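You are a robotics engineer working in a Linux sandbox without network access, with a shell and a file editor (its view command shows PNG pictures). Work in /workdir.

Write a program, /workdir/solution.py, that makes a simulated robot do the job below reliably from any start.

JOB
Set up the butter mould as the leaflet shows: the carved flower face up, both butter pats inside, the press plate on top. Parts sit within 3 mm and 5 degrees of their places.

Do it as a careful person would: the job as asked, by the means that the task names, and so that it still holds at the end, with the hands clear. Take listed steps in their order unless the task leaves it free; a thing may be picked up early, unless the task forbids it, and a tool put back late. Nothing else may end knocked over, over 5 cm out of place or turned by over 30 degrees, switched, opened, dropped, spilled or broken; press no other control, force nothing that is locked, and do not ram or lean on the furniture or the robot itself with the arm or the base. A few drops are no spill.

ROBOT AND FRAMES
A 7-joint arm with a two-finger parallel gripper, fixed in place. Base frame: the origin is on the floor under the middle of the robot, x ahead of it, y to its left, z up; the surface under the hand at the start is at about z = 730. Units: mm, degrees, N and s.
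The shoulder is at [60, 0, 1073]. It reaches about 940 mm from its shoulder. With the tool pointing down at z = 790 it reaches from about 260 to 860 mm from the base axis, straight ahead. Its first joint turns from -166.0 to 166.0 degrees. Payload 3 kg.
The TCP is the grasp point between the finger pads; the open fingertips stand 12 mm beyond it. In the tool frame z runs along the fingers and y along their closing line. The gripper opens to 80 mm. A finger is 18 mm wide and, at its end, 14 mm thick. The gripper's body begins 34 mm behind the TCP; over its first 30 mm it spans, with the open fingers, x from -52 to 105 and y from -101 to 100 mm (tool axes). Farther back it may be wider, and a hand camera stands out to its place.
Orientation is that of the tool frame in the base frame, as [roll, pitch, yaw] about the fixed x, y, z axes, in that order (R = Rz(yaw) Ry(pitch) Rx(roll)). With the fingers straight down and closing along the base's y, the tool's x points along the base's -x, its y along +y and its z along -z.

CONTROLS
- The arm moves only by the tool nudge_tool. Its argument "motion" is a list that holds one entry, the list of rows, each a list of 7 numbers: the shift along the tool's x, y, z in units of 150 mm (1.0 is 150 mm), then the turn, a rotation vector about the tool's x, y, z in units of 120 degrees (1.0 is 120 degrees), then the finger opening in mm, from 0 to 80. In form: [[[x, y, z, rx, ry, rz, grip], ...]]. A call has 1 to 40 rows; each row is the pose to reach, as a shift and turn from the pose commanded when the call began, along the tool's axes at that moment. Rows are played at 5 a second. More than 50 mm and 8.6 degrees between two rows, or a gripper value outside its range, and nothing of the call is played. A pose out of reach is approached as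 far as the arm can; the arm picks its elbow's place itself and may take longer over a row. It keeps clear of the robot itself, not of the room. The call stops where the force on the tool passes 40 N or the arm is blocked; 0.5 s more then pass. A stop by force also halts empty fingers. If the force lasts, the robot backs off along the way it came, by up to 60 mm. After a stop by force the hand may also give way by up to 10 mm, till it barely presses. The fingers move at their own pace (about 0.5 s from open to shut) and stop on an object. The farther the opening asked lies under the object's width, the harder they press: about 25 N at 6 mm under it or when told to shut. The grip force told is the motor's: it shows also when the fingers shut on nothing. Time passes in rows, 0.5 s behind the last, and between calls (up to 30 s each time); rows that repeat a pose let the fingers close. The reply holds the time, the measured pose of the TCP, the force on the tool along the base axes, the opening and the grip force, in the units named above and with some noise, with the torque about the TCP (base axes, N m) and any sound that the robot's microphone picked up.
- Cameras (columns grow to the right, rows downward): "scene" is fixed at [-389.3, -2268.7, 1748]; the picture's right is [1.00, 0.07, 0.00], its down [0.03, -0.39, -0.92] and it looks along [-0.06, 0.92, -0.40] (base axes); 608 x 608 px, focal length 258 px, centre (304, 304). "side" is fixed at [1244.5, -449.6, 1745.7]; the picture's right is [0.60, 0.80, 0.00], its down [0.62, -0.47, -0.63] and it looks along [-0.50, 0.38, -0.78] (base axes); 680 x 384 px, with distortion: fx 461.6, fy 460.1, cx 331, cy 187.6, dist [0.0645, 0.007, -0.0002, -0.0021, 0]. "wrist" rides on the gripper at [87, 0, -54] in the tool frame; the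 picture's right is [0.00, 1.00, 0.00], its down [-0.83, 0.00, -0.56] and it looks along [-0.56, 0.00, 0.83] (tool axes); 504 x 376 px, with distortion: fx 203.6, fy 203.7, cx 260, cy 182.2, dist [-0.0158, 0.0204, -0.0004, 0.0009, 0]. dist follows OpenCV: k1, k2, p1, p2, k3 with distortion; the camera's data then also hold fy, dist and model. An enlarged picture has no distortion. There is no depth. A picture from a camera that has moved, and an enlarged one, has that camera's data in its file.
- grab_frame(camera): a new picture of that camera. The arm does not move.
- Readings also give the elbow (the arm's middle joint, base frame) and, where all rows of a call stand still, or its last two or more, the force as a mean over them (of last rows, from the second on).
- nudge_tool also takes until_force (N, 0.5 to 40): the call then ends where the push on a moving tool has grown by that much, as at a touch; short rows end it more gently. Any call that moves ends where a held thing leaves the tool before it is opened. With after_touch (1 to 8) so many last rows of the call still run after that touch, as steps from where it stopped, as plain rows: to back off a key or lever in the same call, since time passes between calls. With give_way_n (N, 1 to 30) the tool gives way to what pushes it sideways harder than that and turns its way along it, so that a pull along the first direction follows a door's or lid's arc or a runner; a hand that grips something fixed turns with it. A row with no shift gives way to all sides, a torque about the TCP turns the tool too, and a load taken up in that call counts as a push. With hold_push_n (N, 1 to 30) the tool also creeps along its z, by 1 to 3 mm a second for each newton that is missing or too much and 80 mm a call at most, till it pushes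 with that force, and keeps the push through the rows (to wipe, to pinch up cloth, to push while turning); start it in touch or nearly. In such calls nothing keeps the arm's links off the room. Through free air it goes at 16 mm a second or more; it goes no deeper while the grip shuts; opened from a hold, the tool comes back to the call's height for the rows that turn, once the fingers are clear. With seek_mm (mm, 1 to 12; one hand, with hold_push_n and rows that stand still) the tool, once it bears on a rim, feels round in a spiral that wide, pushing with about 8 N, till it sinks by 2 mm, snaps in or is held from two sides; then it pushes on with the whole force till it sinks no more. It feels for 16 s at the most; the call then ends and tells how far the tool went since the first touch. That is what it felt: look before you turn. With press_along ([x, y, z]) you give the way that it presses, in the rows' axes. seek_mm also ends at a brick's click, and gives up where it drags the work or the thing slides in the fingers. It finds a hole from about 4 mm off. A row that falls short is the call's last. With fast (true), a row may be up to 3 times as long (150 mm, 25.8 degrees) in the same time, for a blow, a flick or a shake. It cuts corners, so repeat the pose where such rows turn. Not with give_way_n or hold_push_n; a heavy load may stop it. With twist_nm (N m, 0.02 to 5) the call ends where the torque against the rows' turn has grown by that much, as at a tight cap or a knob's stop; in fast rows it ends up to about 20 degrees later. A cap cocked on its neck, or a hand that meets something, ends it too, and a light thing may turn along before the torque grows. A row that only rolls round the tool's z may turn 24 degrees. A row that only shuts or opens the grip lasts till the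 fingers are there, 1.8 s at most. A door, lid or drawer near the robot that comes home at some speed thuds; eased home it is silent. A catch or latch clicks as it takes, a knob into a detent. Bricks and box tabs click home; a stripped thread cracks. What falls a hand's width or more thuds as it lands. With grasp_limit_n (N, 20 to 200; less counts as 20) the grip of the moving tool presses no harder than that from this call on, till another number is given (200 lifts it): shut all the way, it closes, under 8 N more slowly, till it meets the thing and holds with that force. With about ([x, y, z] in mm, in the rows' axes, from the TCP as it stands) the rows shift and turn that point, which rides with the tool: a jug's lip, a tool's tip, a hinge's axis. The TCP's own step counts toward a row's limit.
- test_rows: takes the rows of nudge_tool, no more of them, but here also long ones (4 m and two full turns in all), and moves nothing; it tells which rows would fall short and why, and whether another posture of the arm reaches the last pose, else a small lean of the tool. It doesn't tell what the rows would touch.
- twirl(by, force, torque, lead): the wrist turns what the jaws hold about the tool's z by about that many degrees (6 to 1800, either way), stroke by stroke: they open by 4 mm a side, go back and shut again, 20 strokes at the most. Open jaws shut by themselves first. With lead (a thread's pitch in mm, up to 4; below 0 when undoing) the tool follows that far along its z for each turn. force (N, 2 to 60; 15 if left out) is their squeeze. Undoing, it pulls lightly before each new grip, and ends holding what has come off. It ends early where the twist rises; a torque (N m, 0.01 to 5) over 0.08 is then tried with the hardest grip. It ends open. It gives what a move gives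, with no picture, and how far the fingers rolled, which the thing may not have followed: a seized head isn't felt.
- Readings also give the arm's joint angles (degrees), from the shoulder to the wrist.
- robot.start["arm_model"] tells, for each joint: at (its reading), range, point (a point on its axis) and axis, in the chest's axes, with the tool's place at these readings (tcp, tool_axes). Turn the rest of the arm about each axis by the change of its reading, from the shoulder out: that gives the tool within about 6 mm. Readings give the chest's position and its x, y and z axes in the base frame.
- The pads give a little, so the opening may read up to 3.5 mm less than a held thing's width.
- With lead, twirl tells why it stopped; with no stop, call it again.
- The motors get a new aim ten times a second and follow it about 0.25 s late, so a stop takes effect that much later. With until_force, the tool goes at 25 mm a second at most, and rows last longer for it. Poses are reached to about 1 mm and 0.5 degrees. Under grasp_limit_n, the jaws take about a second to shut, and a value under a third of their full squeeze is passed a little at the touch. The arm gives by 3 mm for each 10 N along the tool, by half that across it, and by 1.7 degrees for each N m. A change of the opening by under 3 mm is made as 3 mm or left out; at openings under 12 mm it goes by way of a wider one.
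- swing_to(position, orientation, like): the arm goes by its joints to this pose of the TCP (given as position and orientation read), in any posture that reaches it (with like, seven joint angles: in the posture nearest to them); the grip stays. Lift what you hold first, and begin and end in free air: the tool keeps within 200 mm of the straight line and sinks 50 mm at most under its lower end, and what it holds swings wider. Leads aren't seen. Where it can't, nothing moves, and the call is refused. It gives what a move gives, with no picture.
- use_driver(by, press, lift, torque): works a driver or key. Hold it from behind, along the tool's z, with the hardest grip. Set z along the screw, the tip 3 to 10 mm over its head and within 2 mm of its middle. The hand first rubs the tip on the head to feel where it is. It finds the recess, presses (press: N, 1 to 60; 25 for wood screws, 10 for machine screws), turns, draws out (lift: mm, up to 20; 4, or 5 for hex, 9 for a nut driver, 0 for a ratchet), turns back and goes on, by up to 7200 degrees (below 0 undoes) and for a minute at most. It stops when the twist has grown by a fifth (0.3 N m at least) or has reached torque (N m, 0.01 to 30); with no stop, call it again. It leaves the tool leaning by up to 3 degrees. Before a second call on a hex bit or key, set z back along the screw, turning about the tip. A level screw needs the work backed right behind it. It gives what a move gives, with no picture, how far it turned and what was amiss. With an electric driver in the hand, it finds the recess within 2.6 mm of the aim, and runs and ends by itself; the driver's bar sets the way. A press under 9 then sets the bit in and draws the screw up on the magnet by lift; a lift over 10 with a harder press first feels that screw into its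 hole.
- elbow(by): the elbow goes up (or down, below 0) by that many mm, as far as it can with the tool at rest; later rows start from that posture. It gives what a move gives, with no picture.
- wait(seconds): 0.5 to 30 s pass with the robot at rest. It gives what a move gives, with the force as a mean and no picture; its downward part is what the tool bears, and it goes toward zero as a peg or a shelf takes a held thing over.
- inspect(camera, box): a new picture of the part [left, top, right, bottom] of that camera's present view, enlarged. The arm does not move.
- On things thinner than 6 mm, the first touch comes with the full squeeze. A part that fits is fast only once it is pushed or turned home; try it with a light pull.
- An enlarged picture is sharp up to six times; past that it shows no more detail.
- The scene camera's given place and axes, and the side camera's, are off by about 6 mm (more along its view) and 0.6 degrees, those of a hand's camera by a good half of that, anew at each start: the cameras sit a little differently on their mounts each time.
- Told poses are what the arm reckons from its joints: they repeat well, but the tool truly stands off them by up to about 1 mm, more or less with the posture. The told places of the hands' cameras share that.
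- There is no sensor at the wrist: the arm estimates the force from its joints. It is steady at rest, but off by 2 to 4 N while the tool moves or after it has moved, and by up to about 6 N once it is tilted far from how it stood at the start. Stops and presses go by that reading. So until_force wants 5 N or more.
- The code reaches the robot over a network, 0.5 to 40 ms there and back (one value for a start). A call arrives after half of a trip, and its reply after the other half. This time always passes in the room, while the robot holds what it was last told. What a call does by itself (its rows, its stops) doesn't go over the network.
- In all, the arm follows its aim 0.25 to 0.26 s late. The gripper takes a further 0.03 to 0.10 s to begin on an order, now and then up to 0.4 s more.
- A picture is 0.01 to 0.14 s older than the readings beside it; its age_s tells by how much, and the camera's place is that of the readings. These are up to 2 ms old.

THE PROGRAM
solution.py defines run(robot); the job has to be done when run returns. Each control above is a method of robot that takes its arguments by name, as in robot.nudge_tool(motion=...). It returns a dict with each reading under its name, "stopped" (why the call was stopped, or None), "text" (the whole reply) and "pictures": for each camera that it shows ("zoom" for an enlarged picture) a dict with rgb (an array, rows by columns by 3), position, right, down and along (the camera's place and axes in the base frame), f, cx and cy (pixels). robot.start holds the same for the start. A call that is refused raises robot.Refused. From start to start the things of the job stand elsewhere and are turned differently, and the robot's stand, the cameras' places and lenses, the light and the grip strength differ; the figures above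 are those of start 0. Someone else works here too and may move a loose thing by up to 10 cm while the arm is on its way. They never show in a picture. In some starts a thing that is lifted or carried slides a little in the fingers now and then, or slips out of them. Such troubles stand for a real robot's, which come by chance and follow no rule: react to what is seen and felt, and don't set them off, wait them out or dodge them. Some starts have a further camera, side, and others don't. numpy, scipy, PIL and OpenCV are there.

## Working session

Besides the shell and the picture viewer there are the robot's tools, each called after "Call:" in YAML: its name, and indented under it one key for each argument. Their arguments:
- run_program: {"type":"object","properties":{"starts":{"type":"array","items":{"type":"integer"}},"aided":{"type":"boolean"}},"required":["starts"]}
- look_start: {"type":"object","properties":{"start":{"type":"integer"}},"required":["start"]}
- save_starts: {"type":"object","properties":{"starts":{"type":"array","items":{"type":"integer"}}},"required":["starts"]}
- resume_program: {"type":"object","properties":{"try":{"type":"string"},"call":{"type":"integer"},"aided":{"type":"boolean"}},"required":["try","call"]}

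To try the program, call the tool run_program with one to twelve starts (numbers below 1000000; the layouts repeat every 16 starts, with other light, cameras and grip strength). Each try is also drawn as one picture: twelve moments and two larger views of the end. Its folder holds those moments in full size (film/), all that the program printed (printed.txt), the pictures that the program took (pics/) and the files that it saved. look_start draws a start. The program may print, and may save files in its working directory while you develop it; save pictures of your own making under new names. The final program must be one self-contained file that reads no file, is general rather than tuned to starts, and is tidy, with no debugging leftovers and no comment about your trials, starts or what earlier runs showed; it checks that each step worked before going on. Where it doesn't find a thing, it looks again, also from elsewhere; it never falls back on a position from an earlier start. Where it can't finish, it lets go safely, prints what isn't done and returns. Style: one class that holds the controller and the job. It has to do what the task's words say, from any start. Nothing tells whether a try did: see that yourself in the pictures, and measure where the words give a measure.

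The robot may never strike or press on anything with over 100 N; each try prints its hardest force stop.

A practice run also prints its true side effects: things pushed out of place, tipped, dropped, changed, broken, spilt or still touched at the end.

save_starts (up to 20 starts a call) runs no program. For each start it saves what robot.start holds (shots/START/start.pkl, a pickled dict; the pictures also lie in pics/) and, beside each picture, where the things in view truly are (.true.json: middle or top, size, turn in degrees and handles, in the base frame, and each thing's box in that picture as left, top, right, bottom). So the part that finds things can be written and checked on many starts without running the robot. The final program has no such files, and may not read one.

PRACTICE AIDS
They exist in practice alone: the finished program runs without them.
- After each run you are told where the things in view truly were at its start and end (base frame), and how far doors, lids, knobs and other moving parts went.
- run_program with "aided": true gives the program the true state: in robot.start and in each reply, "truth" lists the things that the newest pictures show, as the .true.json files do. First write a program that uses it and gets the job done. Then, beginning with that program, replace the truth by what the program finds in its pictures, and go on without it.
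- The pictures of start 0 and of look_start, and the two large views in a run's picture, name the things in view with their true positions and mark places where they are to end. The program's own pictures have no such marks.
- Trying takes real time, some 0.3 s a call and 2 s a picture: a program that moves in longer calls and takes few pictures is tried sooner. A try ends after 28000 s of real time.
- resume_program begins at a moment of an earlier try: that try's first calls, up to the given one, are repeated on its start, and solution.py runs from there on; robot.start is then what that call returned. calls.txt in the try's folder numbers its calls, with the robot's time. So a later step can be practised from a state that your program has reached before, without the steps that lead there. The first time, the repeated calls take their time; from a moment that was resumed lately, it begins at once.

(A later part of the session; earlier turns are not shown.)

Call:
run_program:
  starts: [7]

```text
start 7: the program ran to its end; ended at 1127 s after 652 calls; force stops 0; side effects: none; picture: runs/015_start7/film.png
truly, at the start (base frame, mm): carved flower plate middle [755.0, -39.0, 747.0], turned -180.0 degrees; grooved side board middle [687.0, 395.0, 780.0], turned -90.0 degrees; dark end board middle [585.0, 458.0, 775.0], turned -90.0 degrees; red clamp middle [510.0, -123.0, 761.0], turned -120.0 degrees; butter pat middle [483.0, -38.0, 751.0], turned -139.0 degrees; grooved side board middle [743.0, 395.0, 780.0], turned -90.0 degrees; dark end board middle [585.0, 402.0, 775.0], turned -90.0 degrees; red clamp middle [578.0, -244.0, 761.0], turned -139.0 degrees; butter pat middle [615.0, -158.0, 761.0], turned -84.0 degrees; knobbed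 press plate middle [736.0, -222.0, 767.0], turned 171.0 degrees; butter mould sole middle [650.0, 140.0, 758.0], turned -90.0 degrees; blue work board middle [660.0, 140.0, 743.0], turned -90.0 degrees
truly, at the end (base frame, mm): carved flower plate middle [650.0, 141.0, 777.0], turned -90.0 degrees; grooved side board middle [685.0, 141.0, 798.0], turned 90.0 degrees; dark end board middle [651.0, 82.0, 803.0], turned -90.0 degrees; red clamp middle [651.0, 225.0, 826.0], turned -90.0 degrees; butter pat middle [652.0, 168.0, 805.0], turned -90.0 degrees; grooved side board middle [617.0, 141.0, 798.0], turned -90.0 degrees; dark end board middle [651.0, 201.0, 803.0], turned -90.0 degrees; red clamp middle [651.0, 59.0, 826.0], turned -90.0 degrees; butter pat middle [653.0, 115.0, 805.0], turned -90.0 degrees; knobbed press plate middle [450.0, 320.0, 757.0], turned -45.0 degrees; butter mould sole middle [650.0, 141.0, 758.0], turned -90.0 degrees; blue work board middle [660.0, 140.0, 743.0], turned -90.0 degrees; queen excluder middle [397.0, 330.0, 476.0], turned -90.0 degrees; checked napkin middle [572.0, 697.0, 752.0], its own corners [[527.0, 773.0, 746.0], [492.0, 643.0, 730.0], [648.0, 592.0, 730.0], [658.0, 726.0, 730.0]], 29% lying open
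Setback: the butter pat does not sit in its place.
Setback: the press plate would not go in.
Setback: the press plate does not sit in its place.
Setback: the press plate would not go in.
Setback: the press plate would not go in.
Not done: press plate
views 192 cpu 94
```

```bash
cd /workdir && grep -v "^    play\|^      fit" runs/015_start7/log.txt | cut -c1-220 | sed -n '1,400p' | grep -v "^> discover\|^< plan" | tail -150
```

```text
< see_work seat [-0.13  0.42 86.   -0.    0.    0.17] grip [ -0.94  -0.01  39.96  -2.41  -2.87 -59.95]
< see_work seat [-0.11  0.43 86.   -0.    0.    0.13] grip [ -1.43   0.23  40.22  -1.38  -2.8  -59.63]
> lower   t=667 call=375 cpu=64
< lower False [ -1.13   0.4   89.22  -0.49  -1.45 179.58]
< see_work seat [-0.38  0.5  85.99 -0.    0.    0.17] grip [ -0.89   0.57  40.81  -2.75  -3.79 -59.71]
< see_work seat [-0.1   0.44 85.99 -0.    0.    0.15] grip [ -0.72   0.31  40.84  -3.33  -3.66 -59.96]
< see_work seat [-0.12  0.3  86.   -0.    0.    0.12] grip [ -1.01   0.03  40.42  -1.83  -3.74 -59.63]
> lower   t=681 call=384 cpu=65
< lower False [ -0.8    1.16  89.22  -1.23  -1.88 179.96]
< see_work seat [-0.35  0.34 85.99 -0.    0.    0.16] grip [ -0.79   0.18  40.5   -3.54  -4.54 -59.69]
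< see_work seat [-0.2   0.41 85.99 -0.    0.    0.2 ] grip [ -0.42   0.18  40.39  -4.43  -4.47 -60.12]
< see_work seat [-0.25  0.23 85.99 -0.    0.    0.15] grip [ -1.06   0.98  41.06  -3.94  -4.99 -59.63]
> lower   t=696 call=393 cpu=65
< lower False [ -1.41   0.77  89.03  -1.1   -0.13 179.75]
! insert: RuntimeError('the press plate would not go in')
! advance: RuntimeError('the press plate would not go in')
! build: RuntimeError('the press plate would not go in')
> free_hand t=700 call=395 cpu=65
> set_down   t=700 call=395 cpu=66
> let_go  t=710 call=399 cpu=66
> build  t=715 call=403 cpu=66
> check_mould t=715 call=403 cpu=66
< misfit side [0.89 0.38]
< misfit side [0.97 0.82]
< misfit end [1.55 0.42]
< misfit end [1.47 0.84]
< misfit pat [3.01 1.71]
< misfit pat [3.09 0.55]
< misfit clamp [0.68 2.37]
< misfit clamp [0.52 0.8 ]
> survey  t=728 call=412 cpu=68
< survey 
   side [  0.  34.  20.   0.   0. 180.] seat=0 racked=False
   side [ -0. -34.  20.  -0.   0.   0.] seat=1 racked=False
   end [59.5  0.  30.  -0.   0.   0. ] seat=0 racked=False
   end [-59.5   0.   30.   -0.    0.    0. ] seat=1 racked=False
   pat [  25.99   -3.33   43.6    -1.87   -2.22 -179.66] seat=None racked=False
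   pat [ -26.7    -3.09   43.4    -0.51   -1.68 -179.73] seat=None racked=False
   clamp [ 84.   0.  60.   0.   0. 180.] seat=0 racked=False
   clamp [-84.  -0.  60.   0.   0. 180.] seat=1 racked=False
   flower [  0.   0.  30.  -0.  -0. 180.] seat=0 racked=False
   press [300.21 -62.06   3.26  -1.16   0.9  134.73] seat=None racked=False
> advance pat t=746 call=422 cpu=70
< misfit pat [2.84 1.87]
> slide pat  t=746 call=422 cpu=70
< slide True [ 26.01  -0.17  43.67  -1.63   1.46 179.57]
> check_placed pat 0 t=760 call=432 cpu=70
< misfit pat [1.13 1.11]
> advance pat t=763 call=436 cpu=71
< misfit pat [3.42 1.11]
> slide pat  t=763 call=436 cpu=71
< slide True [-27.41  -0.54  42.74   2.58   0.26 179.29]
> check_placed pat 1 t=776 call=445 cpu=72
< misfit pat [1.04 0.8 ]
> advance press t=779 call=449 cpu=72
> pick press   t=779 call=449 cpu=73
< pick gap=32.1 at [ 590.49 -159.26  742.46   -0.88    0.15   44.58]
> insert  0 t=795 call=456 cpu=74
< see_work seat [ 0.09 -0.15 86.    0.    0.    0.05] grip [ -0.6   -0.03  39.78  -0.92  -0.07 -60.2 ]
< see_work seat [ 0.02  0.04 86.   -0.   -0.   -0.  ] grip [ -1.03  -0.03  39.94  -1.36  -0.17 -60.28]
< see_work seat [-0.08 -0.02 86.    0.    0.    0.12] grip [ -0.93  -0.6   39.14  -0.41  -0.93 -59.82]
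< see_work seat [ 0.07  0.04 86.    0.    0.    0.08] grip [ -1.37  -0.17  39.47  -0.5   -0.5  -59.85]
> lower   t=811 call=465 cpu=75
< lower True [  -0.94    1.32   88.32   -0.73    0.01 -179.83]
< insert held at [  -0.94    1.32   88.32   -0.73    0.01 -179.83]
> let_go  t=812 call=466 cpu=75
> check_placed press 0 t=817 call=469 cpu=75
< misfit press [3.13 1.33]
! check_placed: RuntimeError('the press plate does not sit in its place')
! advance: RuntimeError('the press plate does not sit in its place')
! build: RuntimeError('the press plate does not sit in its place')
> build  t=820 call=473 cpu=75
> check_mould t=820 call=473 cpu=75
< misfit side [2.   1.26]
< misfit side [1.04 0.37]
< misfit end [1.26 0.41]
< misfit end [1.11 0.68]
< misfit pat [0. 0.]
< misfit pat [0. 0.]
< misfit clamp [1.22 1.98]
< misfit clamp [0.81 1.23]
> survey  t=835 call=482 cpu=77
< survey 
   side [  0.  34.  20.   0.  -0. 180.] seat=0 racked=False
   side [  0. -34.  20.   0.   0.   0.] seat=1 racked=False
   end [59.5 -0.  30.   0.   0.   0. ] seat=0 racked=False
   end [-59.5  -0.   30.    0.    0.    0. ] seat=1 racked=False
   pat [ 26.5  -0.   44.    0.   -0.  180. ] seat=0 racked=False
   pat [-26.5  -0.   44.    0.   -0.  180. ] seat=1 racked=False
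   clamp [ 84.  -0.  60.   0.  -0. 180.] seat=0 racked=False
   clamp [-84.  -0.  60.   0.  -0. 180.] seat=1 racked=False
   flower [  0.  -0.  30.  -0.  -0. 180.] seat=0 racked=False
   press [  -1.12    1.66   87.83   -0.72   -0.98 -179.5 ] seat=None racked=False
> advance press t=852 call=492 cpu=78
> pick press   t=852 call=492 cpu=79
< pick gap=32.1 at [652.57 142.91 828.03  -0.76  -0.84  90.46]
> insert  0 t=866 call=498 cpu=79
< see_work seat [ 0.01 -0.02 86.    0.    0.    0.  ] grip [ -0.18   0.3   39.84  -0.49  -0.41 -90.  ]
< see_work seat [-0.32  0.18 86.    0.    0.01  0.24] grip [ -0.45   0.16  40.13  -0.93  -0.33 -90.12]
< see_work seat [-0.04  0.45 85.99 -0.   -0.   -0.13] grip [ -0.21   0.09  40.08  -0.7   -0.99 -89.88]
< see_work seat [-0.09  0.39 85.99 -0.   -0.   -0.2 ] grip [ -0.27   0.39  39.95  -0.47  -0.61 -90.03]
> lower   t=878 call=507 cpu=80
< lower False [ -0.27   0.77  89.4    0.09  -0.8  179.98]
< see_work seat [ 0.   -0.04 86.    0.    0.    0.  ] grip [ -0.47  -0.24  39.94  -1.33  -0.98 -90.04]
< see_work seat [-0.02  0.33 85.99 -0.   -0.   -0.17] grip [ -0.54  -0.33  39.89  -1.37  -1.29 -89.86]
< see_work seat [-0.09  0.33 85.99 -0.   -0.   -0.21] grip [ -0.4    0.34  39.9   -1.24  -1.24 -89.85]
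> lower   t=893 call=516 cpu=81
< lower False [ -0.54   0.76  88.99   0.18  -0.06 179.91]
< see_work seat [-0.32  0.2  86.    0.    0.01  0.25] grip [ -0.41  -0.25  39.67  -2.13  -1.76 -89.8 ]
< see_work seat [-0.08  0.37 85.99 -0.   -0.   -0.16] grip [ -0.22  -0.14  39.76  -2.68  -2.13 -89.81]
< see_work seat [-0.12  0.21 86.   -0.   -0.   -0.16] grip [ -0.28   0.38  40.06  -2.39  -1.61 -89.8 ]
> lower   t=907 call=525 cpu=82
< lower False [ -0.95   0.48  89.01   0.4   -0.49 179.84]
< see_work seat [ 0.04 -0.11 86.    0.    0.    0.03] grip [ -0.43  -0.2   39.7   -3.54  -2.47 -89.97]
< see_work seat [-0.09  0.35 85.99 -0.   -0.   -0.1 ] grip [ -0.42  -0.31  39.74  -3.55  -3.01 -89.87]
< see_work seat [-0.02  0.47 85.99 -0.   -0.   -0.07] grip [ -0.39   0.2   39.71  -3.31  -2.76 -89.76]
> lower   t=922 call=534 cpu=83
< lower False [ -1.04   0.71  88.95   0.07  -0.89 179.84]
< see_work seat [ 0.05 -0.07 86.   -0.   -0.   -0.02] grip [ -0.38  -0.19  39.66  -3.94  -3.34 -89.75]
< see_work seat [ 0.07  0.47 85.99 -0.   -0.   -0.12] grip [ -0.47  -0.55  39.83  -4.14  -3.52 -89.79]
< see_work seat [ 0.04  0.51 85.99 -0.   -0.   -0.08] grip [ -0.56  -0.    39.45  -4.19  -3.43 -89.8 ]
> lower   t=936 call=543 cpu=83
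< lower False [ -0.53   0.54  88.75   0.43   0.12 179.82]
< see_work seat [ 0.14 -0.14 86.    0.    0.    0.06] grip [ -0.49  -0.14  39.49  -4.65  -3.83 -89.67]
< see_work seat [ 0.09  0.55 86.   -0.   -0.   -0.04] grip [ -0.49  -0.62  39.63  -4.75  -3.89 -89.85]
< see_work seat [ 0.15  0.62 86.   -0.   -0.   -0.01] grip [ -0.41  -0.02  39.6   -4.62  -3.71 -89.54]
> lower   t=951 call=552 cpu=84
< lower False [ -0.64   1.34  89.16   0.31  -0.36 179.71]
! insert: RuntimeError('the press plate would not go in')
! advance: RuntimeError('the press plate would not go in')
! build: RuntimeError('the press plate would not go in')
> free_hand t=954 call=554 cpu=84
> set_down   t=954 call=554 cpu=84
> let_go  t=966 call=558 cpu=85
> build  t=971 call=562 cpu=85
> check_mould t=971 call=562 cpu=85
< misfit side [1.72 0.25]
< misfit side [0.52 0.18]
< misfit end [2.48 1.58]
< misfit end [1.11 0.72]
< misfit pat [0.97 1.34]
< misfit pat [0.84 0.73]
< misfit clamp [0.87 2.31]
< misfit clamp [0.86 0.87]
> survey  t=985 call=571 cpu=87
< survey 
   side [  0.  34.  20.  -0.  -0. 180.] seat=0 racked=False
   side [  0. -34.  20.   0.  -0.  -0.] seat=1 racked=False
   end [59.5  0.  30.   0.  -0.  -0. ] seat=0 racked=False
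   end [-59.5   0.   30.    0.   -0.   -0. ] seat=1 racked=False
```

View /workdir/runs/015_start7/film.png

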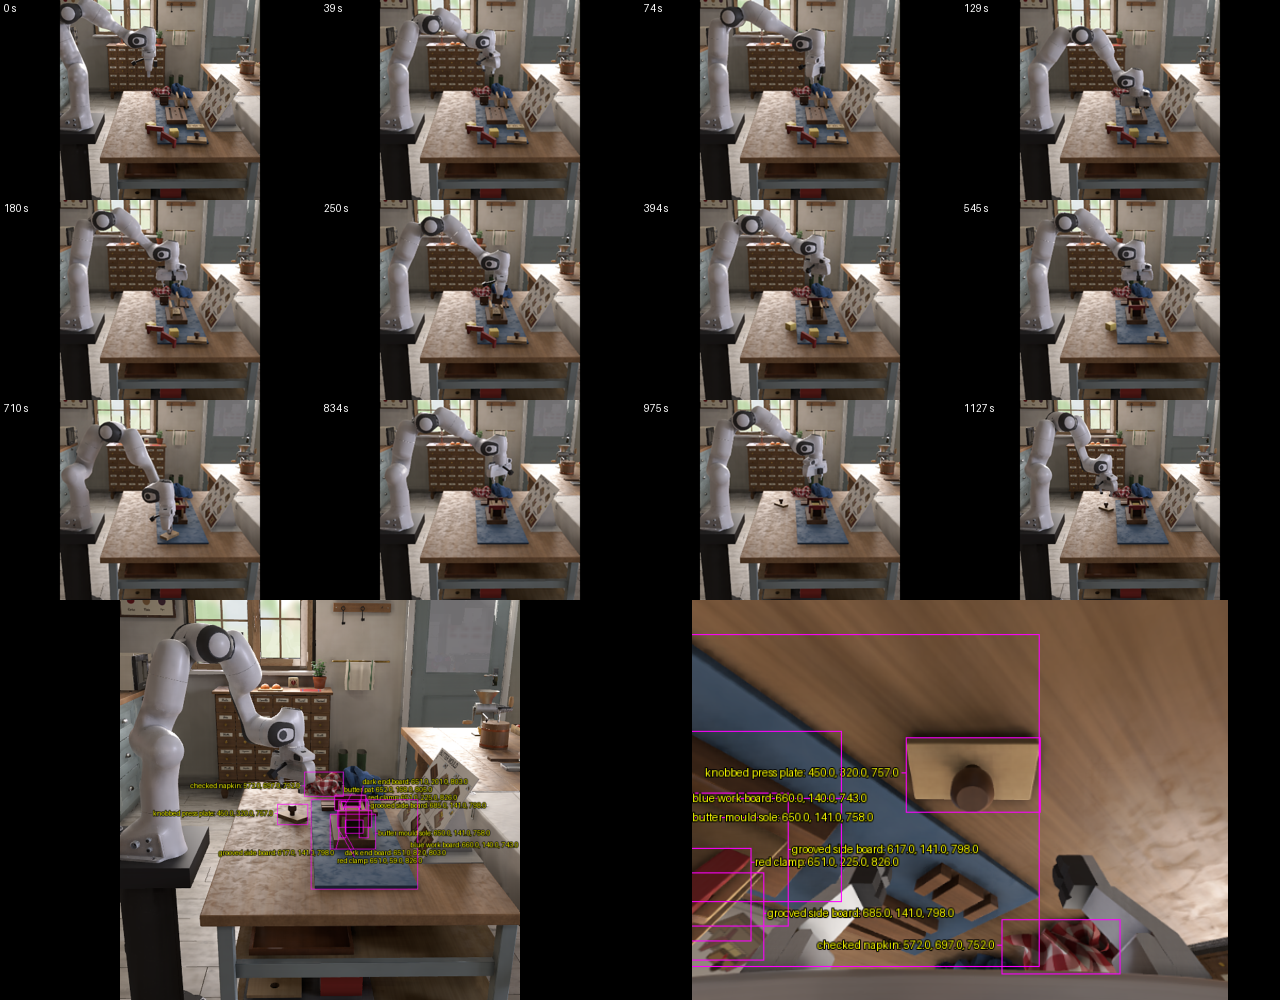

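```bash
cd /workdir && grep -v "^    play\|^      fit" runs/015_start7/log.txt | cut -c1-170 | grep -v "^> discover\|^< plan\|^> let_go\|^> lower\|^> insert\|^> pick" | sed -n '1,150p'
```

```text
> build  t=0 call=0 cpu=0
> find_mould t=0 call=0 cpu=0
< find_mould [650.14 140.47 739.81  -0.21   0.36 -90.1 ] E=[-1.62  1.55 -2.35 -0.11 -0.29 -0.19] tint=[ 0.36 -0.33  4.49] board=[-0.25 10.18 -0.03  0.36 -0.1   0.03]
> survey t=33 call=24 cpu=5
< discover True [-254.94   36.69    1.87    0.26   -0.16    0.11] s=0.95 c=0.85
< discover True [-254.83   93.02    1.93    0.5    -0.32   -0.04] s=0.93 c=0.84
< discover True [-317.99  -65.62    1.12    0.34   -0.03    0.29] s=0.97 c=0.94
< discover True [-262.07  -65.57    1.29    0.26   -0.14   -0.02] s=0.93 c=0.81
< discover True [ 298.1   -34.65    0.67    0.26    0.56 -174.1 ] s=1.00 c=0.85
< discover True [ 177.96 -166.54  -10.18   -0.1    -0.46  131.22] s=1.00 c=0.92
< discover True [381.89 -73.81  -3.18   3.16   7.21 130.35] s=0.97 c=0.98
< discover True [ 265.59 -137.67   -3.94   -3.91   -6.45  149.94] s=0.95 c=0.92
< discover True [179.33 105.2    1.06   0.42  -0.59  90.2 ] s=0.94 c=0.87
< discover True [362.21  86.76   1.96   0.05  -0.84  80.94] s=0.96 c=0.94
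< survey 
   side [-254.94   36.69    1.87    0.26   -0.16    0.11] seat=None racked=True
   side [-254.83   93.02    1.93    0.5    -0.32   -0.04] seat=None racked=True
   end [-317.99  -65.62    1.12    0.34   -0.03    0.29] seat=None racked=True
   end [-262.07  -65.57    1.29    0.26   -0.14   -0.02] seat=None racked=True
   pat [ 298.1   -34.65    0.67    0.26    0.56 -174.1 ] seat=None racked=False
   pat [ 177.96 -166.54  -10.18   -0.1    -0.46  131.22] seat=None racked=False
   clamp [381.89 -73.81  -3.18   3.16   7.21 130.35] seat=None racked=False
   clamp [ 265.59 -137.67   -3.94   -3.91   -6.45  149.94] seat=None racked=False
   flower [179.33 105.2    1.06   0.42  -0.59  90.2 ] seat=None racked=False
   press [362.21  86.76   1.96   0.05  -0.84  80.94] seat=None racked=False
> advance flower t=89 call=58 cpu=20
< pick gap=53.6 at [755.09 -38.6  740.15   0.    -0.1    0.04]
< see_work seat [ 0.  0. 30.  0.  0.  0.] grip [-1.11  0.38 13.63 -0.08 -0.11  0.14]
< see_work seat [ 0.  0. 30.  0. -0. -0.] grip [-1.27  0.42 13.84 -0.12 -0.09  0.16]
< see_work seat [ 0.  0. 30. -0.  0. -0.] grip [-1.    0.71 13.44 -0.18 -0.12  0.17]
< see_work seat [-0. -0. 30. -0.  0.  0.] grip [-0.91  0.69 13.67 -0.17 -0.14  0.16]
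< lower True [  -0.24    0.37   30.39   -0.05   -0.04 -179.98]
< insert held at [  -0.24    0.37   30.39   -0.05   -0.04 -179.98]
> check_placed flower 0 t=136 call=79 cpu=22
< misfit flower [1.14 0.24]
> advance side t=139 call=83 cpu=23
< pick gap=12.0 at [743.49 395.78 741.66  -0.09  -0.06 -90.14]
< see_work seat [  0. -34.  20.   0.   0.  -0.] grip [   0.35   -0.87   63.63  -12.18    0.21 -179.46]
< see_work seat [ -0. -34.  20.  -0.  -0.   0.] grip [   0.48   -0.7    63.41  -12.17    0.19 -179.44]
< see_work seat [  0. -34.  20.   0.  -0.  -0.] grip [   1.     -0.64   63.48  -12.03    0.24 -179.48]
< see_work seat [  0. -34.  20.  -0.  -0.   0.] grip [   0.8    -0.54   63.71  -11.87    0.29 -179.52]
< lower True [ -0.44 -33.65  19.73  -0.06  -0.11  -0.02]
< insert held at [ -0.44 -33.65  19.73  -0.06  -0.11  -0.02]
> check_placed side 1 t=177 call=103 cpu=26
< misfit side [0.5  0.59]
> advance side t=180 call=107 cpu=27
< pick gap=12.0 at [687.69 395.95 741.62  -0.11  -0.08 -90.17]
< see_work seat [  0.  34.  20.   0.  -0. 180.] grip [ -1.21   0.17  62.93  -0.12  -0.1  179.96]
< see_work seat [ -0.  34.  20.  -0.   0. 180.] grip [  -1.4     0.01   62.96    0.04    0.11 -179.94]
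< see_work seat [ -0.  34.  20.   0.   0. 180.] grip [  -1.03   -0.03   62.84    0.2     0.11 -179.98]
< see_work seat [ -0.  34.  20.  -0.   0. 180.] grip [  -1.01   -0.12   62.53    0.05    0.09 -179.97]
< lower True [ -0.18  33.91  21.17   0.29  -0.09 180.  ]
< insert held at [ -0.18  33.91  21.17   0.29  -0.09 180.  ]
> check_placed side 0 t=224 call=130 cpu=28
< misfit side [0.25 0.31]
> advance end t=228 call=134 cpu=29
< pick gap=9.9 at [585.47 458.37 741.69   0.01   0.01 -90.04]
< see_work seat [59.46 -0.12 30.   -0.   -0.    0.15] grip [ 0.14 -0.22 53.67  0.94 -0.57 90.13]
< see_work seat [59.47 -0.09 30.   -0.   -0.    0.2 ] grip [-0.01 -0.09 53.74  1.1  -0.67 90.19]
< see_work seat [59.46 -0.08 30.   -0.   -0.    0.04] grip [ 0.42 -0.23 53.75  1.18 -0.59 90.12]
< see_work seat [59.56  0.07 30.    0.    0.   -0.07] grip [ 0.2  -0.58 53.83  1.17 -0.59 90.08]
< lower True [59.18  1.77 29.92  0.19  0.03  0.21]
< insert held at [59.18  1.77 29.92  0.19  0.03  0.21]
> check_placed end 0 t=276 call=156 cpu=33
< misfit end [1.61 0.69]
> advance end t=279 call=160 cpu=33
< pick gap=9.9 at [585.05 402.31 741.69   0.01   0.01 -89.98]
< see_work seat [-59.23  -0.02  30.     0.    -0.     0.39] grip [ 0.36 -1.36 53.64  0.55 -0.65 90.15]
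< see_work seat [-59.29  -0.01  30.     0.    -0.     0.34] grip [ 0.36 -1.81 53.89  0.71 -0.71 90.12]
< see_work seat [-59.22  -0.01  30.     0.    -0.     0.43] grip [ 0.54 -2.12 54.03  0.71 -0.66 90.1 ]
< see_work seat [-59.64   0.19  30.     0.    -0.     0.39] grip [ 0.25 -2.36 54.32  0.7  -0.44 89.98]
< lower True [-59.3    0.86  29.59   0.11  -0.09   0.39]
< insert held at [-59.3    0.86  29.59   0.11  -0.09   0.39]
> check_placed end 1 t=323 call=182 cpu=36
< misfit end [2.08 0.76]
> advance clamp t=327 call=186 cpu=36
< pick gap=15.5 at [ 512.23 -125.39  735.87   -5.72   -1.65   60.17]
< see_work seat [-84.13   0.24  60.    -0.     0.    -0.17] grip [ -0.27   0.08  51.45   0.69   1.15 -89.89]
< see_work seat [-84.05   0.21  60.    -0.     0.    -0.33] grip [ -0.25   0.33  51.9    0.76   1.65 -89.91]
< see_work seat [-83.95   0.14  60.    -0.     0.    -0.45] grip [ -0.18   0.95  52.15   0.73   1.9  -89.94]
< see_work seat [-84.12  -0.06  60.    -0.    -0.    -1.25] grip [ -0.27   1.02  52.41   1.12   1.99 -89.97]
< lower True [-83.71   1.1   58.63  -0.12  -0.4  179.75]
< insert held at [-83.71   1.1   58.63  -0.12  -0.4  179.75]
> check_placed clamp 1 t=391 call=212 cpu=41
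< misfit clamp [0.54 0.3 ]
> advance clamp t=395 call=216 cpu=41
< pick gap=15.5 at [ 576.16 -241.52  735.26    6.23    2.4    40.74]
< see_work seat [83.99 -0.22 60.   -0.   -0.   -0.01] grip [ -0.4    0.64  50.6   -5.05  -5.35 -89.93]
< see_work seat [84.   -0.21 60.    0.    0.    0.06] grip [ -0.39   1.09  50.71  -4.85  -5.46 -89.88]
< see_work seat [83.97 -0.29 60.   -0.   -0.   -0.  ] grip [ -0.55   0.86  50.6   -4.67  -5.61 -89.77]
< see_work seat [84.18 -0.28 60.    0.    0.    0.61] grip [ -0.25   0.99  50.56  -4.66  -5.84 -89.72]
< lower True [  84.16    0.46   58.96    0.18    0.03 -179.86]
< insert held at [  84.16    0.46   58.96    0.18    0.03 -179.86]
> check_placed clamp 0 t=457 call=241 cpu=44
< misfit clamp [0.57 1.33]
> advance pat t=460 call=245 cpu=45
< pick gap=46.3 at [ 615.27 -157.61  739.9     0.     -0.     95.68]
< see_work seat [26.52  0.15 44.    0.    0.    0.03] grip [ -0.16  -0.13  42.15   2.6    2.66 -89.95]
< see_work seat [26.46  0.16 44.   -0.   -0.   -0.02] grip [  0.13  -0.79  41.14   2.33   2.52 -89.92]
< see_work seat [26.36  0.18 44.   -0.   -0.   -0.01] grip [ -0.44   0.04  42.03   2.48   2.92 -89.8 ]
< see_work seat [26.32  0.24 44.    0.    0.    0.05] grip [ -0.6    1.78  42.04   1.55   2.09 -89.76]
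< lower True [ 26.19   0.01  67.75  -0.29  -0.09 179.91]
< insert held at [ 26.19   0.01  67.75  -0.29  -0.09 179.91]
> check_placed pat 0 t=494 call=264 cpu=50
< misfit pat [3.26 0.87]
! check_placed: RuntimeError('the butter pat does not sit in its place')
! advance: RuntimeError('the butter pat does not sit in its place')
! build: RuntimeError('the butter pat does not sit in its place')
> build  t=497 call=268 cpu=50
> check_mould t=497 call=268 cpu=50
< misfit side [0.59 0.18]
< misfit side [1.09 0.32]
< misfit end [1.93 1.05]
< misfit end [1.81 0.5 ]
< misfit clamp [0.65 1.7 ]
< misfit clamp [0.74 0.87]
> survey  t=511 call=277 cpu=52
< survey 
   side [  0.  34.  20.   0.   0. 180.] seat=0 racked=False
   side [  0. -34.  20.  -0.   0.   0.] seat=1 racked=False
   end [59.5  0.  30.  -0.   0.   0. ] seat=0 racked=False
   end [-59.5   0.   30.   -0.    0.    0. ] seat=1 racked=False
   pat [  25.99   -3.39   44.12   -0.79   -0.93 -179.76] seat=None racked=False
   pat [ 178.45 -167.05   -8.69   -0.28    0.54  131.18] seat=None racked=False
   clamp [ 84.   0.  60.   0.   0. 180.] seat=0 racked=False
   clamp [-84.   0.  60.   0.   0. 180.] seat=1 racked=False
   flower [  0.   0.  30.  -0.  -0. 180.] seat=0 racked=False
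   press [361.98  87.09  -1.8   -0.48   0.17  81.06] seat=None racked=False
> advance pat t=529 call=287 cpu=54
< misfit pat [3.19 0.82]
> slide pat  t=529 call=287 cpu=54
< slide True [  26.17   -1.56   43.87    2.06   -1.94 -179.83]
> check_placed pat 0 t=543 call=297 cpu=55
< misfit pat [1.38 0.24]
> advance pat t=546 call=301 cpu=55
< pick gap=46.3 at [483.48 -37.57 729.97  -0.    -0.    41.04]
< see_work seat [-26.35   0.12  44.     0.     0.     0.13] grip [  0.3    1.1   40.85  -1.4   -1.39 -89.99]
< see_work seat [-26.23   0.26  44.     0.     0.     0.04] grip [  0.25   1.02  40.6   -1.18  -1.16 -90.  ]
< see_work seat [-26.19   0.3   43.99   0.     0.     0.04] grip [  0.62   0.71  40.09  -0.83  -1.1  -90.1 ]
< see_work seat [-26.27   0.23  44.     0.     0.     0.06] grip [ -0.23   3.66  42.53   0.58   0.32 -90.12]
< see_work seat [-26.21   0.17  44.     0.     0.     0.13] grip [ -0.12  -0.23  41.04   2.46   1.95 -90.13]
< see_work seat [-26.2    0.24  44.     0.     0.     0.11] grip [ -0.12  -0.61  41.09   2.33   1.66 -90.16]
< see_work seat [-26.22   0.28  44.     0.     0.     0.04] grip [ -0.87   2.93  42.98   1.2    0.6  -90.22]
< lower True [ -26.36    0.71   66.75   -0.04    0.13 -179.92]
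< insert held at [ -26.36    0.71   66.75   -0.04    0.13 -179.92]
> check_placed pat 1 t=586 call=327 cpu=59
< misfit pat [2.59 0.54]
> advance press t=590 call=331 cpu=60
< pick gap=31.4 at [ 736.14 -221.11  742.63   -0.36    0.09   -9.27]
< see_work seat [ 0.28 -0.01 86.   -0.   -0.   -0.03] grip [ -0.9    0.44  41.14  -0.6   -0.28 -60.17]
```

```bash
cd /workdir && grep -n "fit#.* pat \|fit#.* press \|^> check\|^> survey\|^> advance" runs/015_start7/log.txt | cut -c1-200 | sed -n '1,140p'
```

```text
27:> survey t=33 call=24 cpu=5
74:      fit#24 pat v [16, 15, 14, 13] [ 298.56  -34.65    1.46    2.05    0.29 -174.49] d [-0.68 -0.02  0.32  0.15  2.41 -0.45] s=1.00 e=0.28 n=206
75:      fit#25 pat v [16, 15, 14, 13] [298.46 -35.2    1.89   0.51  -1.88 -84.78] d [ 0.52  0.51  0.74  2.55 -1.23 -0.74] s=1.00 e=0.42 n=206
76:      fit#26 pat v [16, 15, 14, 13] [ 298.77  -34.62    1.47    2.78    0.3  -174.4 ] d [ 1.52 -0.11  0.37 -0.75 -2.4  -0.85] s=1.00 e=0.29 n=211
77:      fit#27 pat v [16, 15, 14, 13] [298.6  -35.16   1.85   0.78  -2.04 -84.73] d [ 0.4  -1.72  0.75 -2.47 -0.27 -1.13] s=1.00 e=0.43 n=210
78:      fit#28 pat v [16, 15, 14, 13] [ 298.65  -34.64    1.49    2.39    0.29 -174.5 ] d [-0.13  0.16 -0.79  0.42  0.06  0.93] s=1.00 e=0.28 n=208
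79:      fit#29 pat v [16, 15, 14, 13] [298.54 -35.18   1.84   0.64  -1.94 -84.85] d [ 0.68 -0.02 -0.43  0.11 -1.46  0.61] s=1.00 e=0.43 n=207
80:      fit#30 pat v 8..16 [ 298.1   -34.65    0.67    0.26    0.56 -174.1 ] d [ 0.01  0.05  0.47 -0.01  0.05  0.4 ] s=1.00 e=0.34 n=304
83:      fit#31 pat v [15, 12, 14, 13] [ 178.19 -166.4    -9.17   -0.93   -0.24  131.19] d [ 0.17 -0.46  0.5  -1.08  1.07 -0.28] s=1.00 e=0.17 n=197
84:      fit#32 pat v [15, 12, 14, 13] [ 178.81 -166.14   -9.75    3.53    0.26 -138.16] d [-1.1   0.05 -0.08  1.26  3.22  0.34] s=1.00 e=0.37 n=197
85:      fit#33 pat v [15, 12, 14, 13] [ 178.24 -166.45   -9.19   -1.15   -0.2   131.19] d [ 0.85 -0.12  1.18  0.09 -1.29  0.95] s=1.00 e=0.17 n=197
86:      fit#34 pat v [15, 12, 14, 13] [ 178.95 -166.29   -9.81    3.82   -0.23 -138.13] d [-0.75 -0.54  0.54 -0.87  2.1   1.55] s=1.00 e=0.37 n=197
87:      fit#35 pat v [15, 12, 14, 13] [ 179.01 -166.3    -9.81    3.99   -0.35 -138.01] d [ 0.33 -0.46 -0.19 -1.28 -0.41 -0.84] s=1.00 e=0.37 n=197
88:      fit#36 pat v [15, 12, 14, 13] [ 178.29 -166.45   -9.2     0.23   -1.04  -48.74] d [-0.81 -0.92  0.48 -2.61  1.81 -1.49] s=1.00 e=0.17 n=197
89:      fit#37 pat v 8..16 [ 177.96 -166.54  -10.18   -0.1    -0.46  131.22] d [-0.25  0.21  0.66 -0.06  0.13  0.02] s=0.98 e=0.32 n=354
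111:      fit#51 press v [16, 15, 14, 13] [362.2   86.51   2.88   1.88  -0.13 -99.16] d [ 0.54  0.07  0.83  3.09 -0.98  0.12] s=0.96 e=0.45 n=397
112:      fit#52 press v [16, 15, 14, 13] [362.21  86.49   2.9   -0.37  -1.98  80.8 ] d [-0.22  0.44  0.61 -0.34  0.35 -0.49] s=0.96 e=0.45 n=397
113:      fit#53 press v [16, 15, 14, 13] [362.23  86.54   2.82   2.53  -0.78 -99.26] d [ 0.8  -0.06  5.6   0.88 -4.92  0.27] s=0.95 e=0.45 n=386
114:      fit#54 press v 8..16 [362.21  86.76   1.96   0.05  -0.84  80.94] d [ 0.36 -0.12  0.89 -0.43 -0.24  0.14] s=0.93 e=0.52 n=639
133:> advance flower t=89 call=58 cpu=20
176:> check_placed flower 0 t=136 call=79 cpu=22
182:> advance side t=139 call=83 cpu=23
228:> check_placed side 1 t=177 call=103 cpu=26
234:> advance side t=180 call=107 cpu=27
279:> check_placed side 0 t=224 call=130 cpu=28
285:> advance end t=228 call=134 cpu=29
341:> check_placed end 0 t=276 call=156 cpu=33
347:> advance end t=279 call=160 cpu=33
400:> check_placed end 1 t=323 call=182 cpu=36
406:> advance clamp t=327 call=186 cpu=36
465:> check_placed clamp 1 t=391 call=212 cpu=41
471:> advance clamp t=395 call=216 cpu=41
526:> check_placed clamp 0 t=457 call=241 cpu=44
532:> advance pat t=460 call=245 cpu=45
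540:      fit#203 pat v [66] [ 298.32  -34.08   -1.34   -0.7    -0.28 -174.04] d [-0.05 -0.08  0.05 -0.08 -0.1  -0.12] s=1.00 e=0.02 n=72
541:      fit#204 pat v [66] [ 298.31  -34.08   -1.34   -0.7    -0.28 -174.04] d [ 0.   -0.    0.   -0.01 -0.   -0.  ] s=1.00 e=0.02 n=72
542:      fit#205 pat v [66] [298.16 -32.77  -2.31  -0.44   0.25 -84.04] d [-1.32 -0.01 -0.96  0.02  0.06 -0.  ] s=1.00 e=0.21 n=59
543:      fit#206 pat v [66] [ 298.31  -33.85   -1.69   -0.62   -0.4  -174.04] d [-0.   -0.26  0.18 -0.   -0.    0.  ] s=1.00 e=0.07 n=59
552:      fit#207 pat v [67] [  26.98   -0.49  129.81   -0.06   -0.35 -179.98] d [-0.54 -0.29 -0.5   0.14  0.05  0.04] s=0.83 e=0.17 n=52
553:      fit#208 pat v [67] [ 26.25   1.56 128.72   0.2   -5.13 179.89] d [ 0.19 -2.34 -1.58 -3.35 -0.04 -0.02] s=0.93 e=0.25 n=52
559:      fit#212 pat v [68] [  27.25   -0.79  113.54   -0.31   -0.06 -179.94] d [-0.23  0.85  1.01  0.27 -0.09 -0.05] s=0.85 e=0.36 n=52
560:      fit#213 pat v [68] [  27.28   -1.03  113.72   -0.26   -0.32 -179.94] d [-0.26  1.09  1.2   0.44 -0.05 -0.04] s=0.88 e=0.31 n=52
566:      fit#217 pat v [69] [ 26.48   0.87  99.96  -0.26  -0.46 179.93] d [ 0.68 -1.08 -0.89 -0.35 -0.15 -0.11] s=0.81 e=0.36 n=52
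567:      fit#218 pat v [69] [  27.77    1.    100.31    0.46    9.5  -179.67] d [-0.61 -1.21 -0.55 -6.11 -0.02  0.02] s=0.79 e=0.39 n=56
573:      fit#222 pat v [70] [ 26.56   1.04  91.77  -0.17   0.22 179.89] d [ 0.19 -0.81  0.06 -0.09 -0.06 -0.06] s=0.81 e=0.32 n=52
574:      fit#223 pat v [70] [ 26.55   1.16  91.68  -0.18   2.11 179.88] d [ 0.2  -0.93 -0.03  1.12 -0.06 -0.06] s=0.87 e=0.25 n=52
587:> check_placed pat 0 t=494 call=264 cpu=50
591:      fit#228 pat v [71, 72] [  26.36   -3.27   44.54   -1.29   -0.28 -179.78] d [ 0.17  3.65  0.78  0.02 -0.65  0.29] s=0.85 e=0.10 n=65
597:> check_mould t=497 call=268 cpu=50
617:> survey  t=511 call=277 cpu=52
625:      fit#236 pat v [76, 77, 78] [  25.99   -3.39   44.12   -0.79   -0.93 -179.76] d [ 0.05  0.23 -0.34  0.34  0.06  0.14] s=0.90 e=0.22 n=103
626:      fit#237 pat v [76, 77, 78] [ 178.45 -167.05   -8.69   -0.28    0.54  131.18] d [-0.43 -0.02 -0.29 -0.26 -0.01 -0.15] s=1.00 e=0.26 n=144
638:> advance pat t=529 call=287 cpu=54
643:      fit#238 pat v [79] [  26.     -3.2    44.13   -0.77   -1.21 -179.83] d [-0.01 -0.19  0.01  0.17  0.02 -0.07] s=1.00 e=0.02 n=26
644:      fit#239 pat v [79] [  26.26   -3.27   44.39   -0.7    -1.2  -179.87] d [-0.26  0.07  0.26 -0.01  0.04 -0.04] s=0.99 e=0.06 n=34
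645:      fit#240 pat v [79] [ 26.3   -4.33  43.92  -0.93  -0.23 -89.73] d [ 1.12  0.3  -0.22  0.04  0.03  0.11] s=0.98 e=0.13 n=26
646:      fit#241 pat v [79] [  25.95   -3.1    44.     -0.46   -0.96 -179.92] d [ 0.37 -0.12  0.01  0.    0.   -0.04] s=1.00 e=0.04 n=26
653:      fit#242 pat v [80] [  26.17   -1.56   43.87    2.06   -1.94 -179.83] d [ 0.89  0.06 -0.41  0.12  0.01 -0.53] s=1.00 e=0.07 n=39
654:      fit#243 pat v [80] [ 27.84  -1.51  45.33   0.08  -2.02 -89.84] d [ 0.06  0.81  1.01  0.04 -0.12 -0.53] s=1.00 e=0.13 n=39
655:      fit#244 pat v [80] [   8.37   -1.59   43.5    -0.12   -1.94 -179.97] d [ 1.09  0.4  -0.52  0.05  0.08  0.14] s=0.84 e=0.35 n=57
656:      fit#245 pat v [80] [  9.87  -1.62  44.51  -0.91  -1.1  -89.85] d [ 0.44  0.41  0.5   0.28 -0.1   0.26] s=0.86 e=0.38 n=55
658:> check_placed pat 0 t=543 call=297 cpu=55
662:      fit#247 pat v [81, 82] [ 26.15  -1.39  43.75   0.03   0.35 179.92] d [ 0.35  1.2   0.19  0.34  0.27 -0.04] s=1.00 e=0.09 n=78
664:> advance pat t=546 call=301 cpu=55
669:      fit#248 pat v [83] [ 178.02 -166.76   -9.93    0.31    0.44  131.22] d [ 0.39 -0.27  0.31 -0.02 -0.18  0.08] s=0.99 e=0.03 n=72
670:      fit#249 pat v [83] [ 178.01 -166.76   -9.92    0.32    0.44  131.23] d [ 0.01  0.01  0.01  0.   -0.01  0.  ] s=0.99 e=0.02 n=72
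671:      fit#250 pat v [83] [ 178.86 -166.01  -10.78   -0.59   -0.12 -138.79] d [-1.14 -0.01 -0.84  0.   -0.04 -0.02] s=0.87 e=0.29 n=72
672:      fit#251 pat v [83] [ 178.18 -166.65  -10.36    0.42    0.85  131.22] d [-0.01 -0.32  0.26 -0.   -0.   -0.01] s=0.99 e=0.10 n=72
681:      fit#252 pat v [84] [-26.71   0.18 130.15   0.34  -0.2  179.94] d [-0.07 -0.67 -0.8   0.09 -0.03 -0.03] s=0.79 e=0.24 n=52
682:      fit#253 pat v [84] [-26.5   -0.65 130.59   0.3    2.45 179.96] d [-0.29  0.16 -0.36  1.78 -0.01  0.  ] s=0.84 e=0.18 n=52
688:      fit#257 pat v [85] [ -26.74   -0.16  113.06   -0.08    0.36 -179.63] d [ 0.05 -0.12  0.26 -0.29 -0.01  0.  ] s=0.87 e=0.18 n=52
689:      fit#258 pat v [85] [ -27.53    9.79  116.66   -0.32   24.58 -178.03] d [  0.78 -10.07   3.87 -15.78  -0.11  -0.08] s=0.72 e=0.27 n=56
695:      fit#262 pat v [86] [ -26.32   -0.62  100.89    0.27    0.78 -179.58] d [-0.5   0.13  0.52 -0.26  0.19  0.1 ] s=0.89 e=0.22 n=52
696:      fit#263 pat v [86] [ -26.29   -0.59  100.93    0.28    1.41 -179.58] d [-0.53  0.1   0.57 -0.66  0.19  0.1 ] s=0.90 e=0.21 n=52
702:      fit#267 pat v [87] [ -26.09   -0.79   91.94    0.53   -0.35 -179.93] d [-0.41  0.87  0.18  0.27  0.11  0.11] s=0.89 e=0.25 n=40
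703:      fit#268 pat v [87] [-27.34   4.37  89.44  -0.36  -2.9  179.95] d [ 0.85 -4.28 -2.31 -1.8  -0.    0.01] s=0.97 e=0.27 n=51
710:      fit#272 pat v [88] [-26.01  -0.78 113.89  -0.18  -0.2  179.99] d [ 0.17  1.32  0.62 -0.05 -0.05 -0.02] s=0.73 e=0.46 n=52
711:      fit#273 pat v [88] [ -25.62   -1.74  114.77    0.5     3.64 -179.93] d [-0.22  2.29  1.51 -2.24  0.16  0.03] s=0.85 e=0.32 n=52
717:      fit#277 pat v [89] [ -26.3    -0.32  100.72   -0.1    -0.28 -179.85] d [-0.07  0.57 -0.05  0.27  0.11  0.03] s=0.89 e=0.28 n=52
718:      fit#278 pat v [89] [ -26.01   -1.29  101.29   -0.15   -3.1  -179.78] d [-0.36  1.53  0.52  2.07  0.07  0.07] s=0.92 e=0.20 n=52
724:      fit#282 pat v [90] [ -26.41   -0.17   92.05    0.04   -0.57 -179.9 ] d [ 0.07  0.24 -0.39  0.18  0.04 -0.01] s=0.86 e=0.31 n=52
725:      fit#283 pat v [90] [ -27.13    2.55   90.48   -0.1    -2.48 -179.83] d [ 0.79 -2.49 -1.95  1.39 -0.05  0.05] s=0.98 e=0.20 n=52
738:> check_placed pat 1 t=586 call=327 cpu=59
742:      fit#288 pat v [91, 92] [-26.69  -2.48  44.97   0.76   0.34 179.92] d [ 0.15  2.53  1.39  0.18 -0.43 -0.17] s=0.89 e=0.09 n=70
744:> advance press t=590 call=331 cpu=60
749:      fit#289 press v [93] [361.19  87.05   0.35  -0.59   0.52  80.99] d [-0.24  0.74  2.03  0.06  0.31 -0.11] s=0.98 e=0.06 n=128
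750:      fit#290 press v [93] [361.91  86.88  -2.11  -0.28   0.64  81.16] d [-0.04 -0.8   0.46 -0.08 -0.04  0.17] s=0.87 e=0.32 n=128
760:      fit#291 press v [94] [  -0.29   -1.    131.2    -0.51   -0.94 -179.78] d [ 0.95  0.02 -1.14  0.63 -0.06  0.17] s=0.94 e=0.16 n=109
761:      fit#292 press v [94] [  -0.3    -1.05  131.12   -0.38   -1.36 -179.79] d [ 0.96  0.07 -1.22  0.9   0.02  0.15] s=0.91 e=0.16 n=109
767:      fit#296 press v [95] [  0.59  -0.19 117.89  -0.07   0.91 179.99] d [-0.34 -0.3  -0.36  0.36  0.27 -0.19] s=0.95 e=0.15 n=108
768:      fit#297 press v [95] [  0.61  -0.29 117.91  -0.3    1.3  179.92] d [-0.35 -0.2  -0.34  0.61  0.42 -0.26] s=0.95 e=0.14 n=108
774:      fit#301 press v [96] [   0.24   -0.83  100.96    0.23    0.35 -179.89] d [ 0.21  0.69  0.52 -0.3   0.15  0.08] s=0.94 e=0.19 n=109
775:      fit#302 press v [96] [   0.25   -0.82  100.99    0.17    0.53 -179.88] d [ 0.2   0.68  0.56 -0.42  0.11  0.09] s=0.94 e=0.19 n=109
782:      fit#306 press v [97] [  0.11   0.46  92.5   -0.03  -1.55 179.91] d [-0.46 -0.42  0.59 -0.81  0.23 -0.18] s=0.96 e=0.20 n=75
783:      fit#307 press v [97] [ -0.09   0.9   92.26   0.41  -2.51 179.91] d [-0.26 -0.87  0.35 -1.43 -0.05 -0.17] s=0.98 e=0.18 n=75
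793:      fit#311 press v [98] [  -0.04   -0.39  117.12   -0.38   -2.67 -179.47] d [ 0.33  0.7  -0.64  1.65 -0.34  0.13] s=0.95 e=0.16 n=109
794:      fit#312 press v [98] [   0.01   -0.67  117.25    0.22   -3.59 -179.6 ] d [ 0.28  0.98 -0.51  2.24  0.04 -0.02] s=0.95 e=0.15 n=109
800:      fit#316 press v [99] [   0.01   -0.05  101.19    0.09   -0.51 -179.91] d [-0.06  0.22  0.58  0.17  0.24  0.01] s=0.93 e=0.18 n=109
801:      fit#317 press v [99] [   0.05   -0.19  101.3     0.35   -0.81 -179.99] d [-0.09  0.36  0.69  0.36  0.4  -0.07] s=0.93 e=0.17 n=109
808:      fit#321 press v [100] [ -0.9    0.55  91.73  -0.73  -2.01 179.78] d [-0.09 -0.52  0.14 -1.13  0.4  -0.33] s=0.97 e=0.14 n=75
809:      fit#322 press v [100] [   0.1    -1.74   97.93   -3.01    6.76 -178.9 ] d [-1.09  1.76  6.35 -4.18 -1.99  0.82] s=0.88 e=0.22 n=88
819:      fit#326 press v [101] [  -0.03   -0.5   117.23   -0.15   -3.17 -179.54] d [-0.05  0.93 -0.57  1.97 -0.28  0.22] s=0.95 e=0.13 n=109
820:      fit#327 press v [101] [   0.03   -0.85  117.41    0.56   -4.28 -179.7 ] d [-0.11  1.28 -0.4   2.68  0.17  0.04] s=0.95 e=0.12 n=109
826:      fit#331 press v [102] [  -0.05    0.22  100.2    -0.12   -0.53 -179.46] d [-0.05  0.19  0.3   0.23 -0.02  0.16] s=0.93 e=0.17 n=109
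827:      fit#332 press v [102] [  -0.03    0.15  100.26    0.02   -0.69 -179.51] d [-0.07  0.26  0.36  0.34  0.07  0.11] s=0.93 e=0.17 n=109
834:      fit#336 press v [103] [ -0.83   0.77  92.3   -0.52  -1.34 179.61] d [ 0.01 -0.49 -0.07 -0.69  0.39 -0.52] s=0.98 e=0.11 n=75
835:      fit#337 press v [103] [  1.75  -0.45  95.6   -2.29  -4.09 178.97] d [-2.57  0.73  3.24 -2.46  1.53 -1.1 ] s=0.93 e=0.20 n=75
845:      fit#341 press v [104] [   0.03   -0.26  117.86   -0.28   -2.15 -179.32] d [-0.18  0.91  0.19  1.45 -0.11  0.35] s=0.93 e=0.14 n=109
846:      fit#342 press v [104] [   0.09   -0.56  118.05    0.29   -2.95 -179.47] d [-0.23  1.22  0.38  1.96  0.25  0.19] s=0.93 e=0.13 n=109
852:      fit#346 press v [105] [   0.64   -0.52  100.77    0.31   -0.1  -179.68] d [-0.22  0.52  0.5  -0.16  0.36  0.07] s=0.93 e=0.20 n=109
853:      fit#347 press v [105] [  -0.1    -2.97  105.71   -3.03    1.83 -178.56] d [ 0.55  2.99  5.42 -1.4  -1.78  1.16] s=0.87 e=0.21 n=110
860:      fit#351 press v [106] [ -1.18   1.    91.93  -0.63  -1.38 179.64] d [ 0.19 -0.86 -0.27 -0.88  0.42 -0.36] s=0.96 e=0.14 n=74
861:      fit#352 press v [106] [   0.66   -1.36   93.17   -2.32    8.62 -179.18] d [-1.65  1.49  0.98 -5.51 -1.46  0.6 ] s=0.89 e=0.24 n=76
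871:      fit#356 press v [107] [   0.87   -0.35  117.23    0.79   -2.68 -179.84] d [-0.67  0.8  -0.59  1.61  0.17  0.13] s=0.92 e=0.17 n=110
872:      fit#357 press v [107] [  0.94  -0.69 117.4   -1.41   3.64 179.93] d [-0.74  1.14 -0.42  2.21  0.56 -0.04] s=0.93 e=0.16 n=110
878:      fit#361 press v [108] [   0.2     0.38  100.31   -0.31   -0.6  -179.42] d [ 0.09  0.56 -0.03  0.42 -0.37  0.27] s=0.92 e=0.16 n=109
879:      fit#362 press v [108] [   0.2     0.35  100.33   -0.28   -0.65 -179.43] d [ 0.09  0.58 -0.02  0.45 -0.35  0.26] s=0.92 e=0.17 n=109
886:      fit#366 press v [109] [ -0.21   1.74  92.72  -1.25  -2.12 179.89] d [-0.25 -0.57  0.43 -1.2   0.77 -0.39] s=0.92 e=0.19 n=88
887:      fit#367 press v [109] [ -0.24   1.89  92.66  -0.98  -2.53 179.97] d [-0.22 -0.72  0.36 -1.46  0.6  -0.31] s=0.91 e=0.21 n=92
897:      fit#371 press v [110] [  -0.25   -0.95  118.05   -0.2    -2.91 -179.78] d [-0.12  1.11 -0.07  1.79 -0.15  0.12] s=0.89 e=0.21 n=110
898:      fit#372 press v [110] [ -0.18  -1.31 118.25  -0.42   3.88 179.95] d [-0.19  1.48  0.12  2.41  0.25 -0.08] s=0.87 e=0.20 n=110
904:      fit#376 press v [111] [   0.08    0.21   99.92   -0.73   -1.11 -179.42] d [-0.04  0.49  0.12  0.69 -0.46  0.48] s=0.89 e=0.24 n=110
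905:      fit#377 press v [111] [   0.1     0.13   99.98   -0.59   -1.29 -179.48] d [-0.06  0.58  0.17  0.8  -0.37  0.42] s=0.89 e=0.23 n=110
912:      fit#381 press v [112] [ -1.02   1.51  91.25  -1.13  -0.39 179.61] d [ 0.17 -0.9  -0.67 -0.14  0.65 -0.53] s=0.96 e=0.15 n=75
913:      fit#382 press v [112] [  1.    -0.63  92.87  -1.89   2.12 179.64] d [-1.85  1.23  0.95  1.46  1.13 -0.48] s=0.93 e=0.22 n=75
929:      fit#386 press v [113] [300.78 -64.72  28.18  -1.22   1.43 135.27] d [-0.3   1.41  0.51  0.14  0.33  0.23] s=0.89 e=0.15 n=111
930:      fit#387 press v [113] [300.72 -64.82  28.28  -1.29   1.56 135.21] d [-0.33  1.53  0.61  0.21  0.42  0.18] s=0.89 e=0.14 n=111
936:      fit#388 press v [114] [301.56 -63.16   6.18  -1.7    0.51 134.59] d [-0.21 -0.38  0.32 -0.91  0.47 -0.33] s=0.98 e=0.07 n=129
938:> check_mould t=715 call=403 cpu=66
954:      fit#394 pat v [115, 116, 117] [  25.9    -3.11   44.53   -2.58   -0.62 -179.73] d [ 0.6   3.11  0.53  0.39 -1.65  0.25] s=1.00 e=0.16 n=83
956:      fit#395 pat v [115, 116, 117] [-26.26  -3.18  44.73  -0.34   0.78 179.9 ] d [-0.24  3.18  0.73  0.5   0.22 -0.1 ] s=1.00 e=0.12 n=79
962:> survey  t=728 call=412 cpu=68
970:      fit#398 pat v [118, 119, 120] [  25.99   -3.33   43.6    -1.87   -2.22 -179.66] d [-0.12  0.21 -0.93  1.02  0.45  0.05] s=0.89 e=0.27 n=97
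971:      fit#399 pat v [118, 119, 120] [ -26.7    -3.09   43.4    -0.51   -1.68 -179.73] d [ 0.44 -0.1  -1.33  0.57 -0.54  0.37] s=0.99 e=0.16 n=88
983:> advance pat t=746 call=422 cpu=70
988:      fit#400 pat v [121] [  26.56   -3.33   44.39   -0.97   -2.05 -179.91] d [-0.55  0.03  0.8  -0.11  0.57 -0.24] s=1.00 e=0.02 n=39
989:      fit#401 pat v [121] [  26.63   -3.32   44.44   -0.88   -2.03 -179.91] d [-0.07 -0.01  0.05 -0.01  0.05 -0.01] s=1.00 e=0.02 n=39
990:      fit#402 pat v [121] [ 25.85  -2.54  43.15  -1.6   -0.57 -89.8 ] d [-0.83 -0.69 -1.22 -0.04 -0.07  0.11] s=0.99 e=0.14 n=39
991:      fit#403 pat v [121] [  26.35   -3.27   44.03   -0.3    -1.85 -179.94] d [ 0.41 -0.01  0.12  0.    0.   -0.03] s=1.00 e=0.07 n=39
998:      fit#404 pat v [122] [ 26.12  -0.77  43.99  -1.05   3.17 179.82] d [-0.22  0.02 -0.18 -0.12  0.06  0.37] s=0.92 e=0.06 n=39
```

```bash
cd /workdir && python3 tmp/rec.py 015_start7 2 e207 208 e222 223 e228 228 && python3 -c "
from PIL import Image; print(Image.open('tmp/a.png').size)"
```

```text
(1008, 1504)
```

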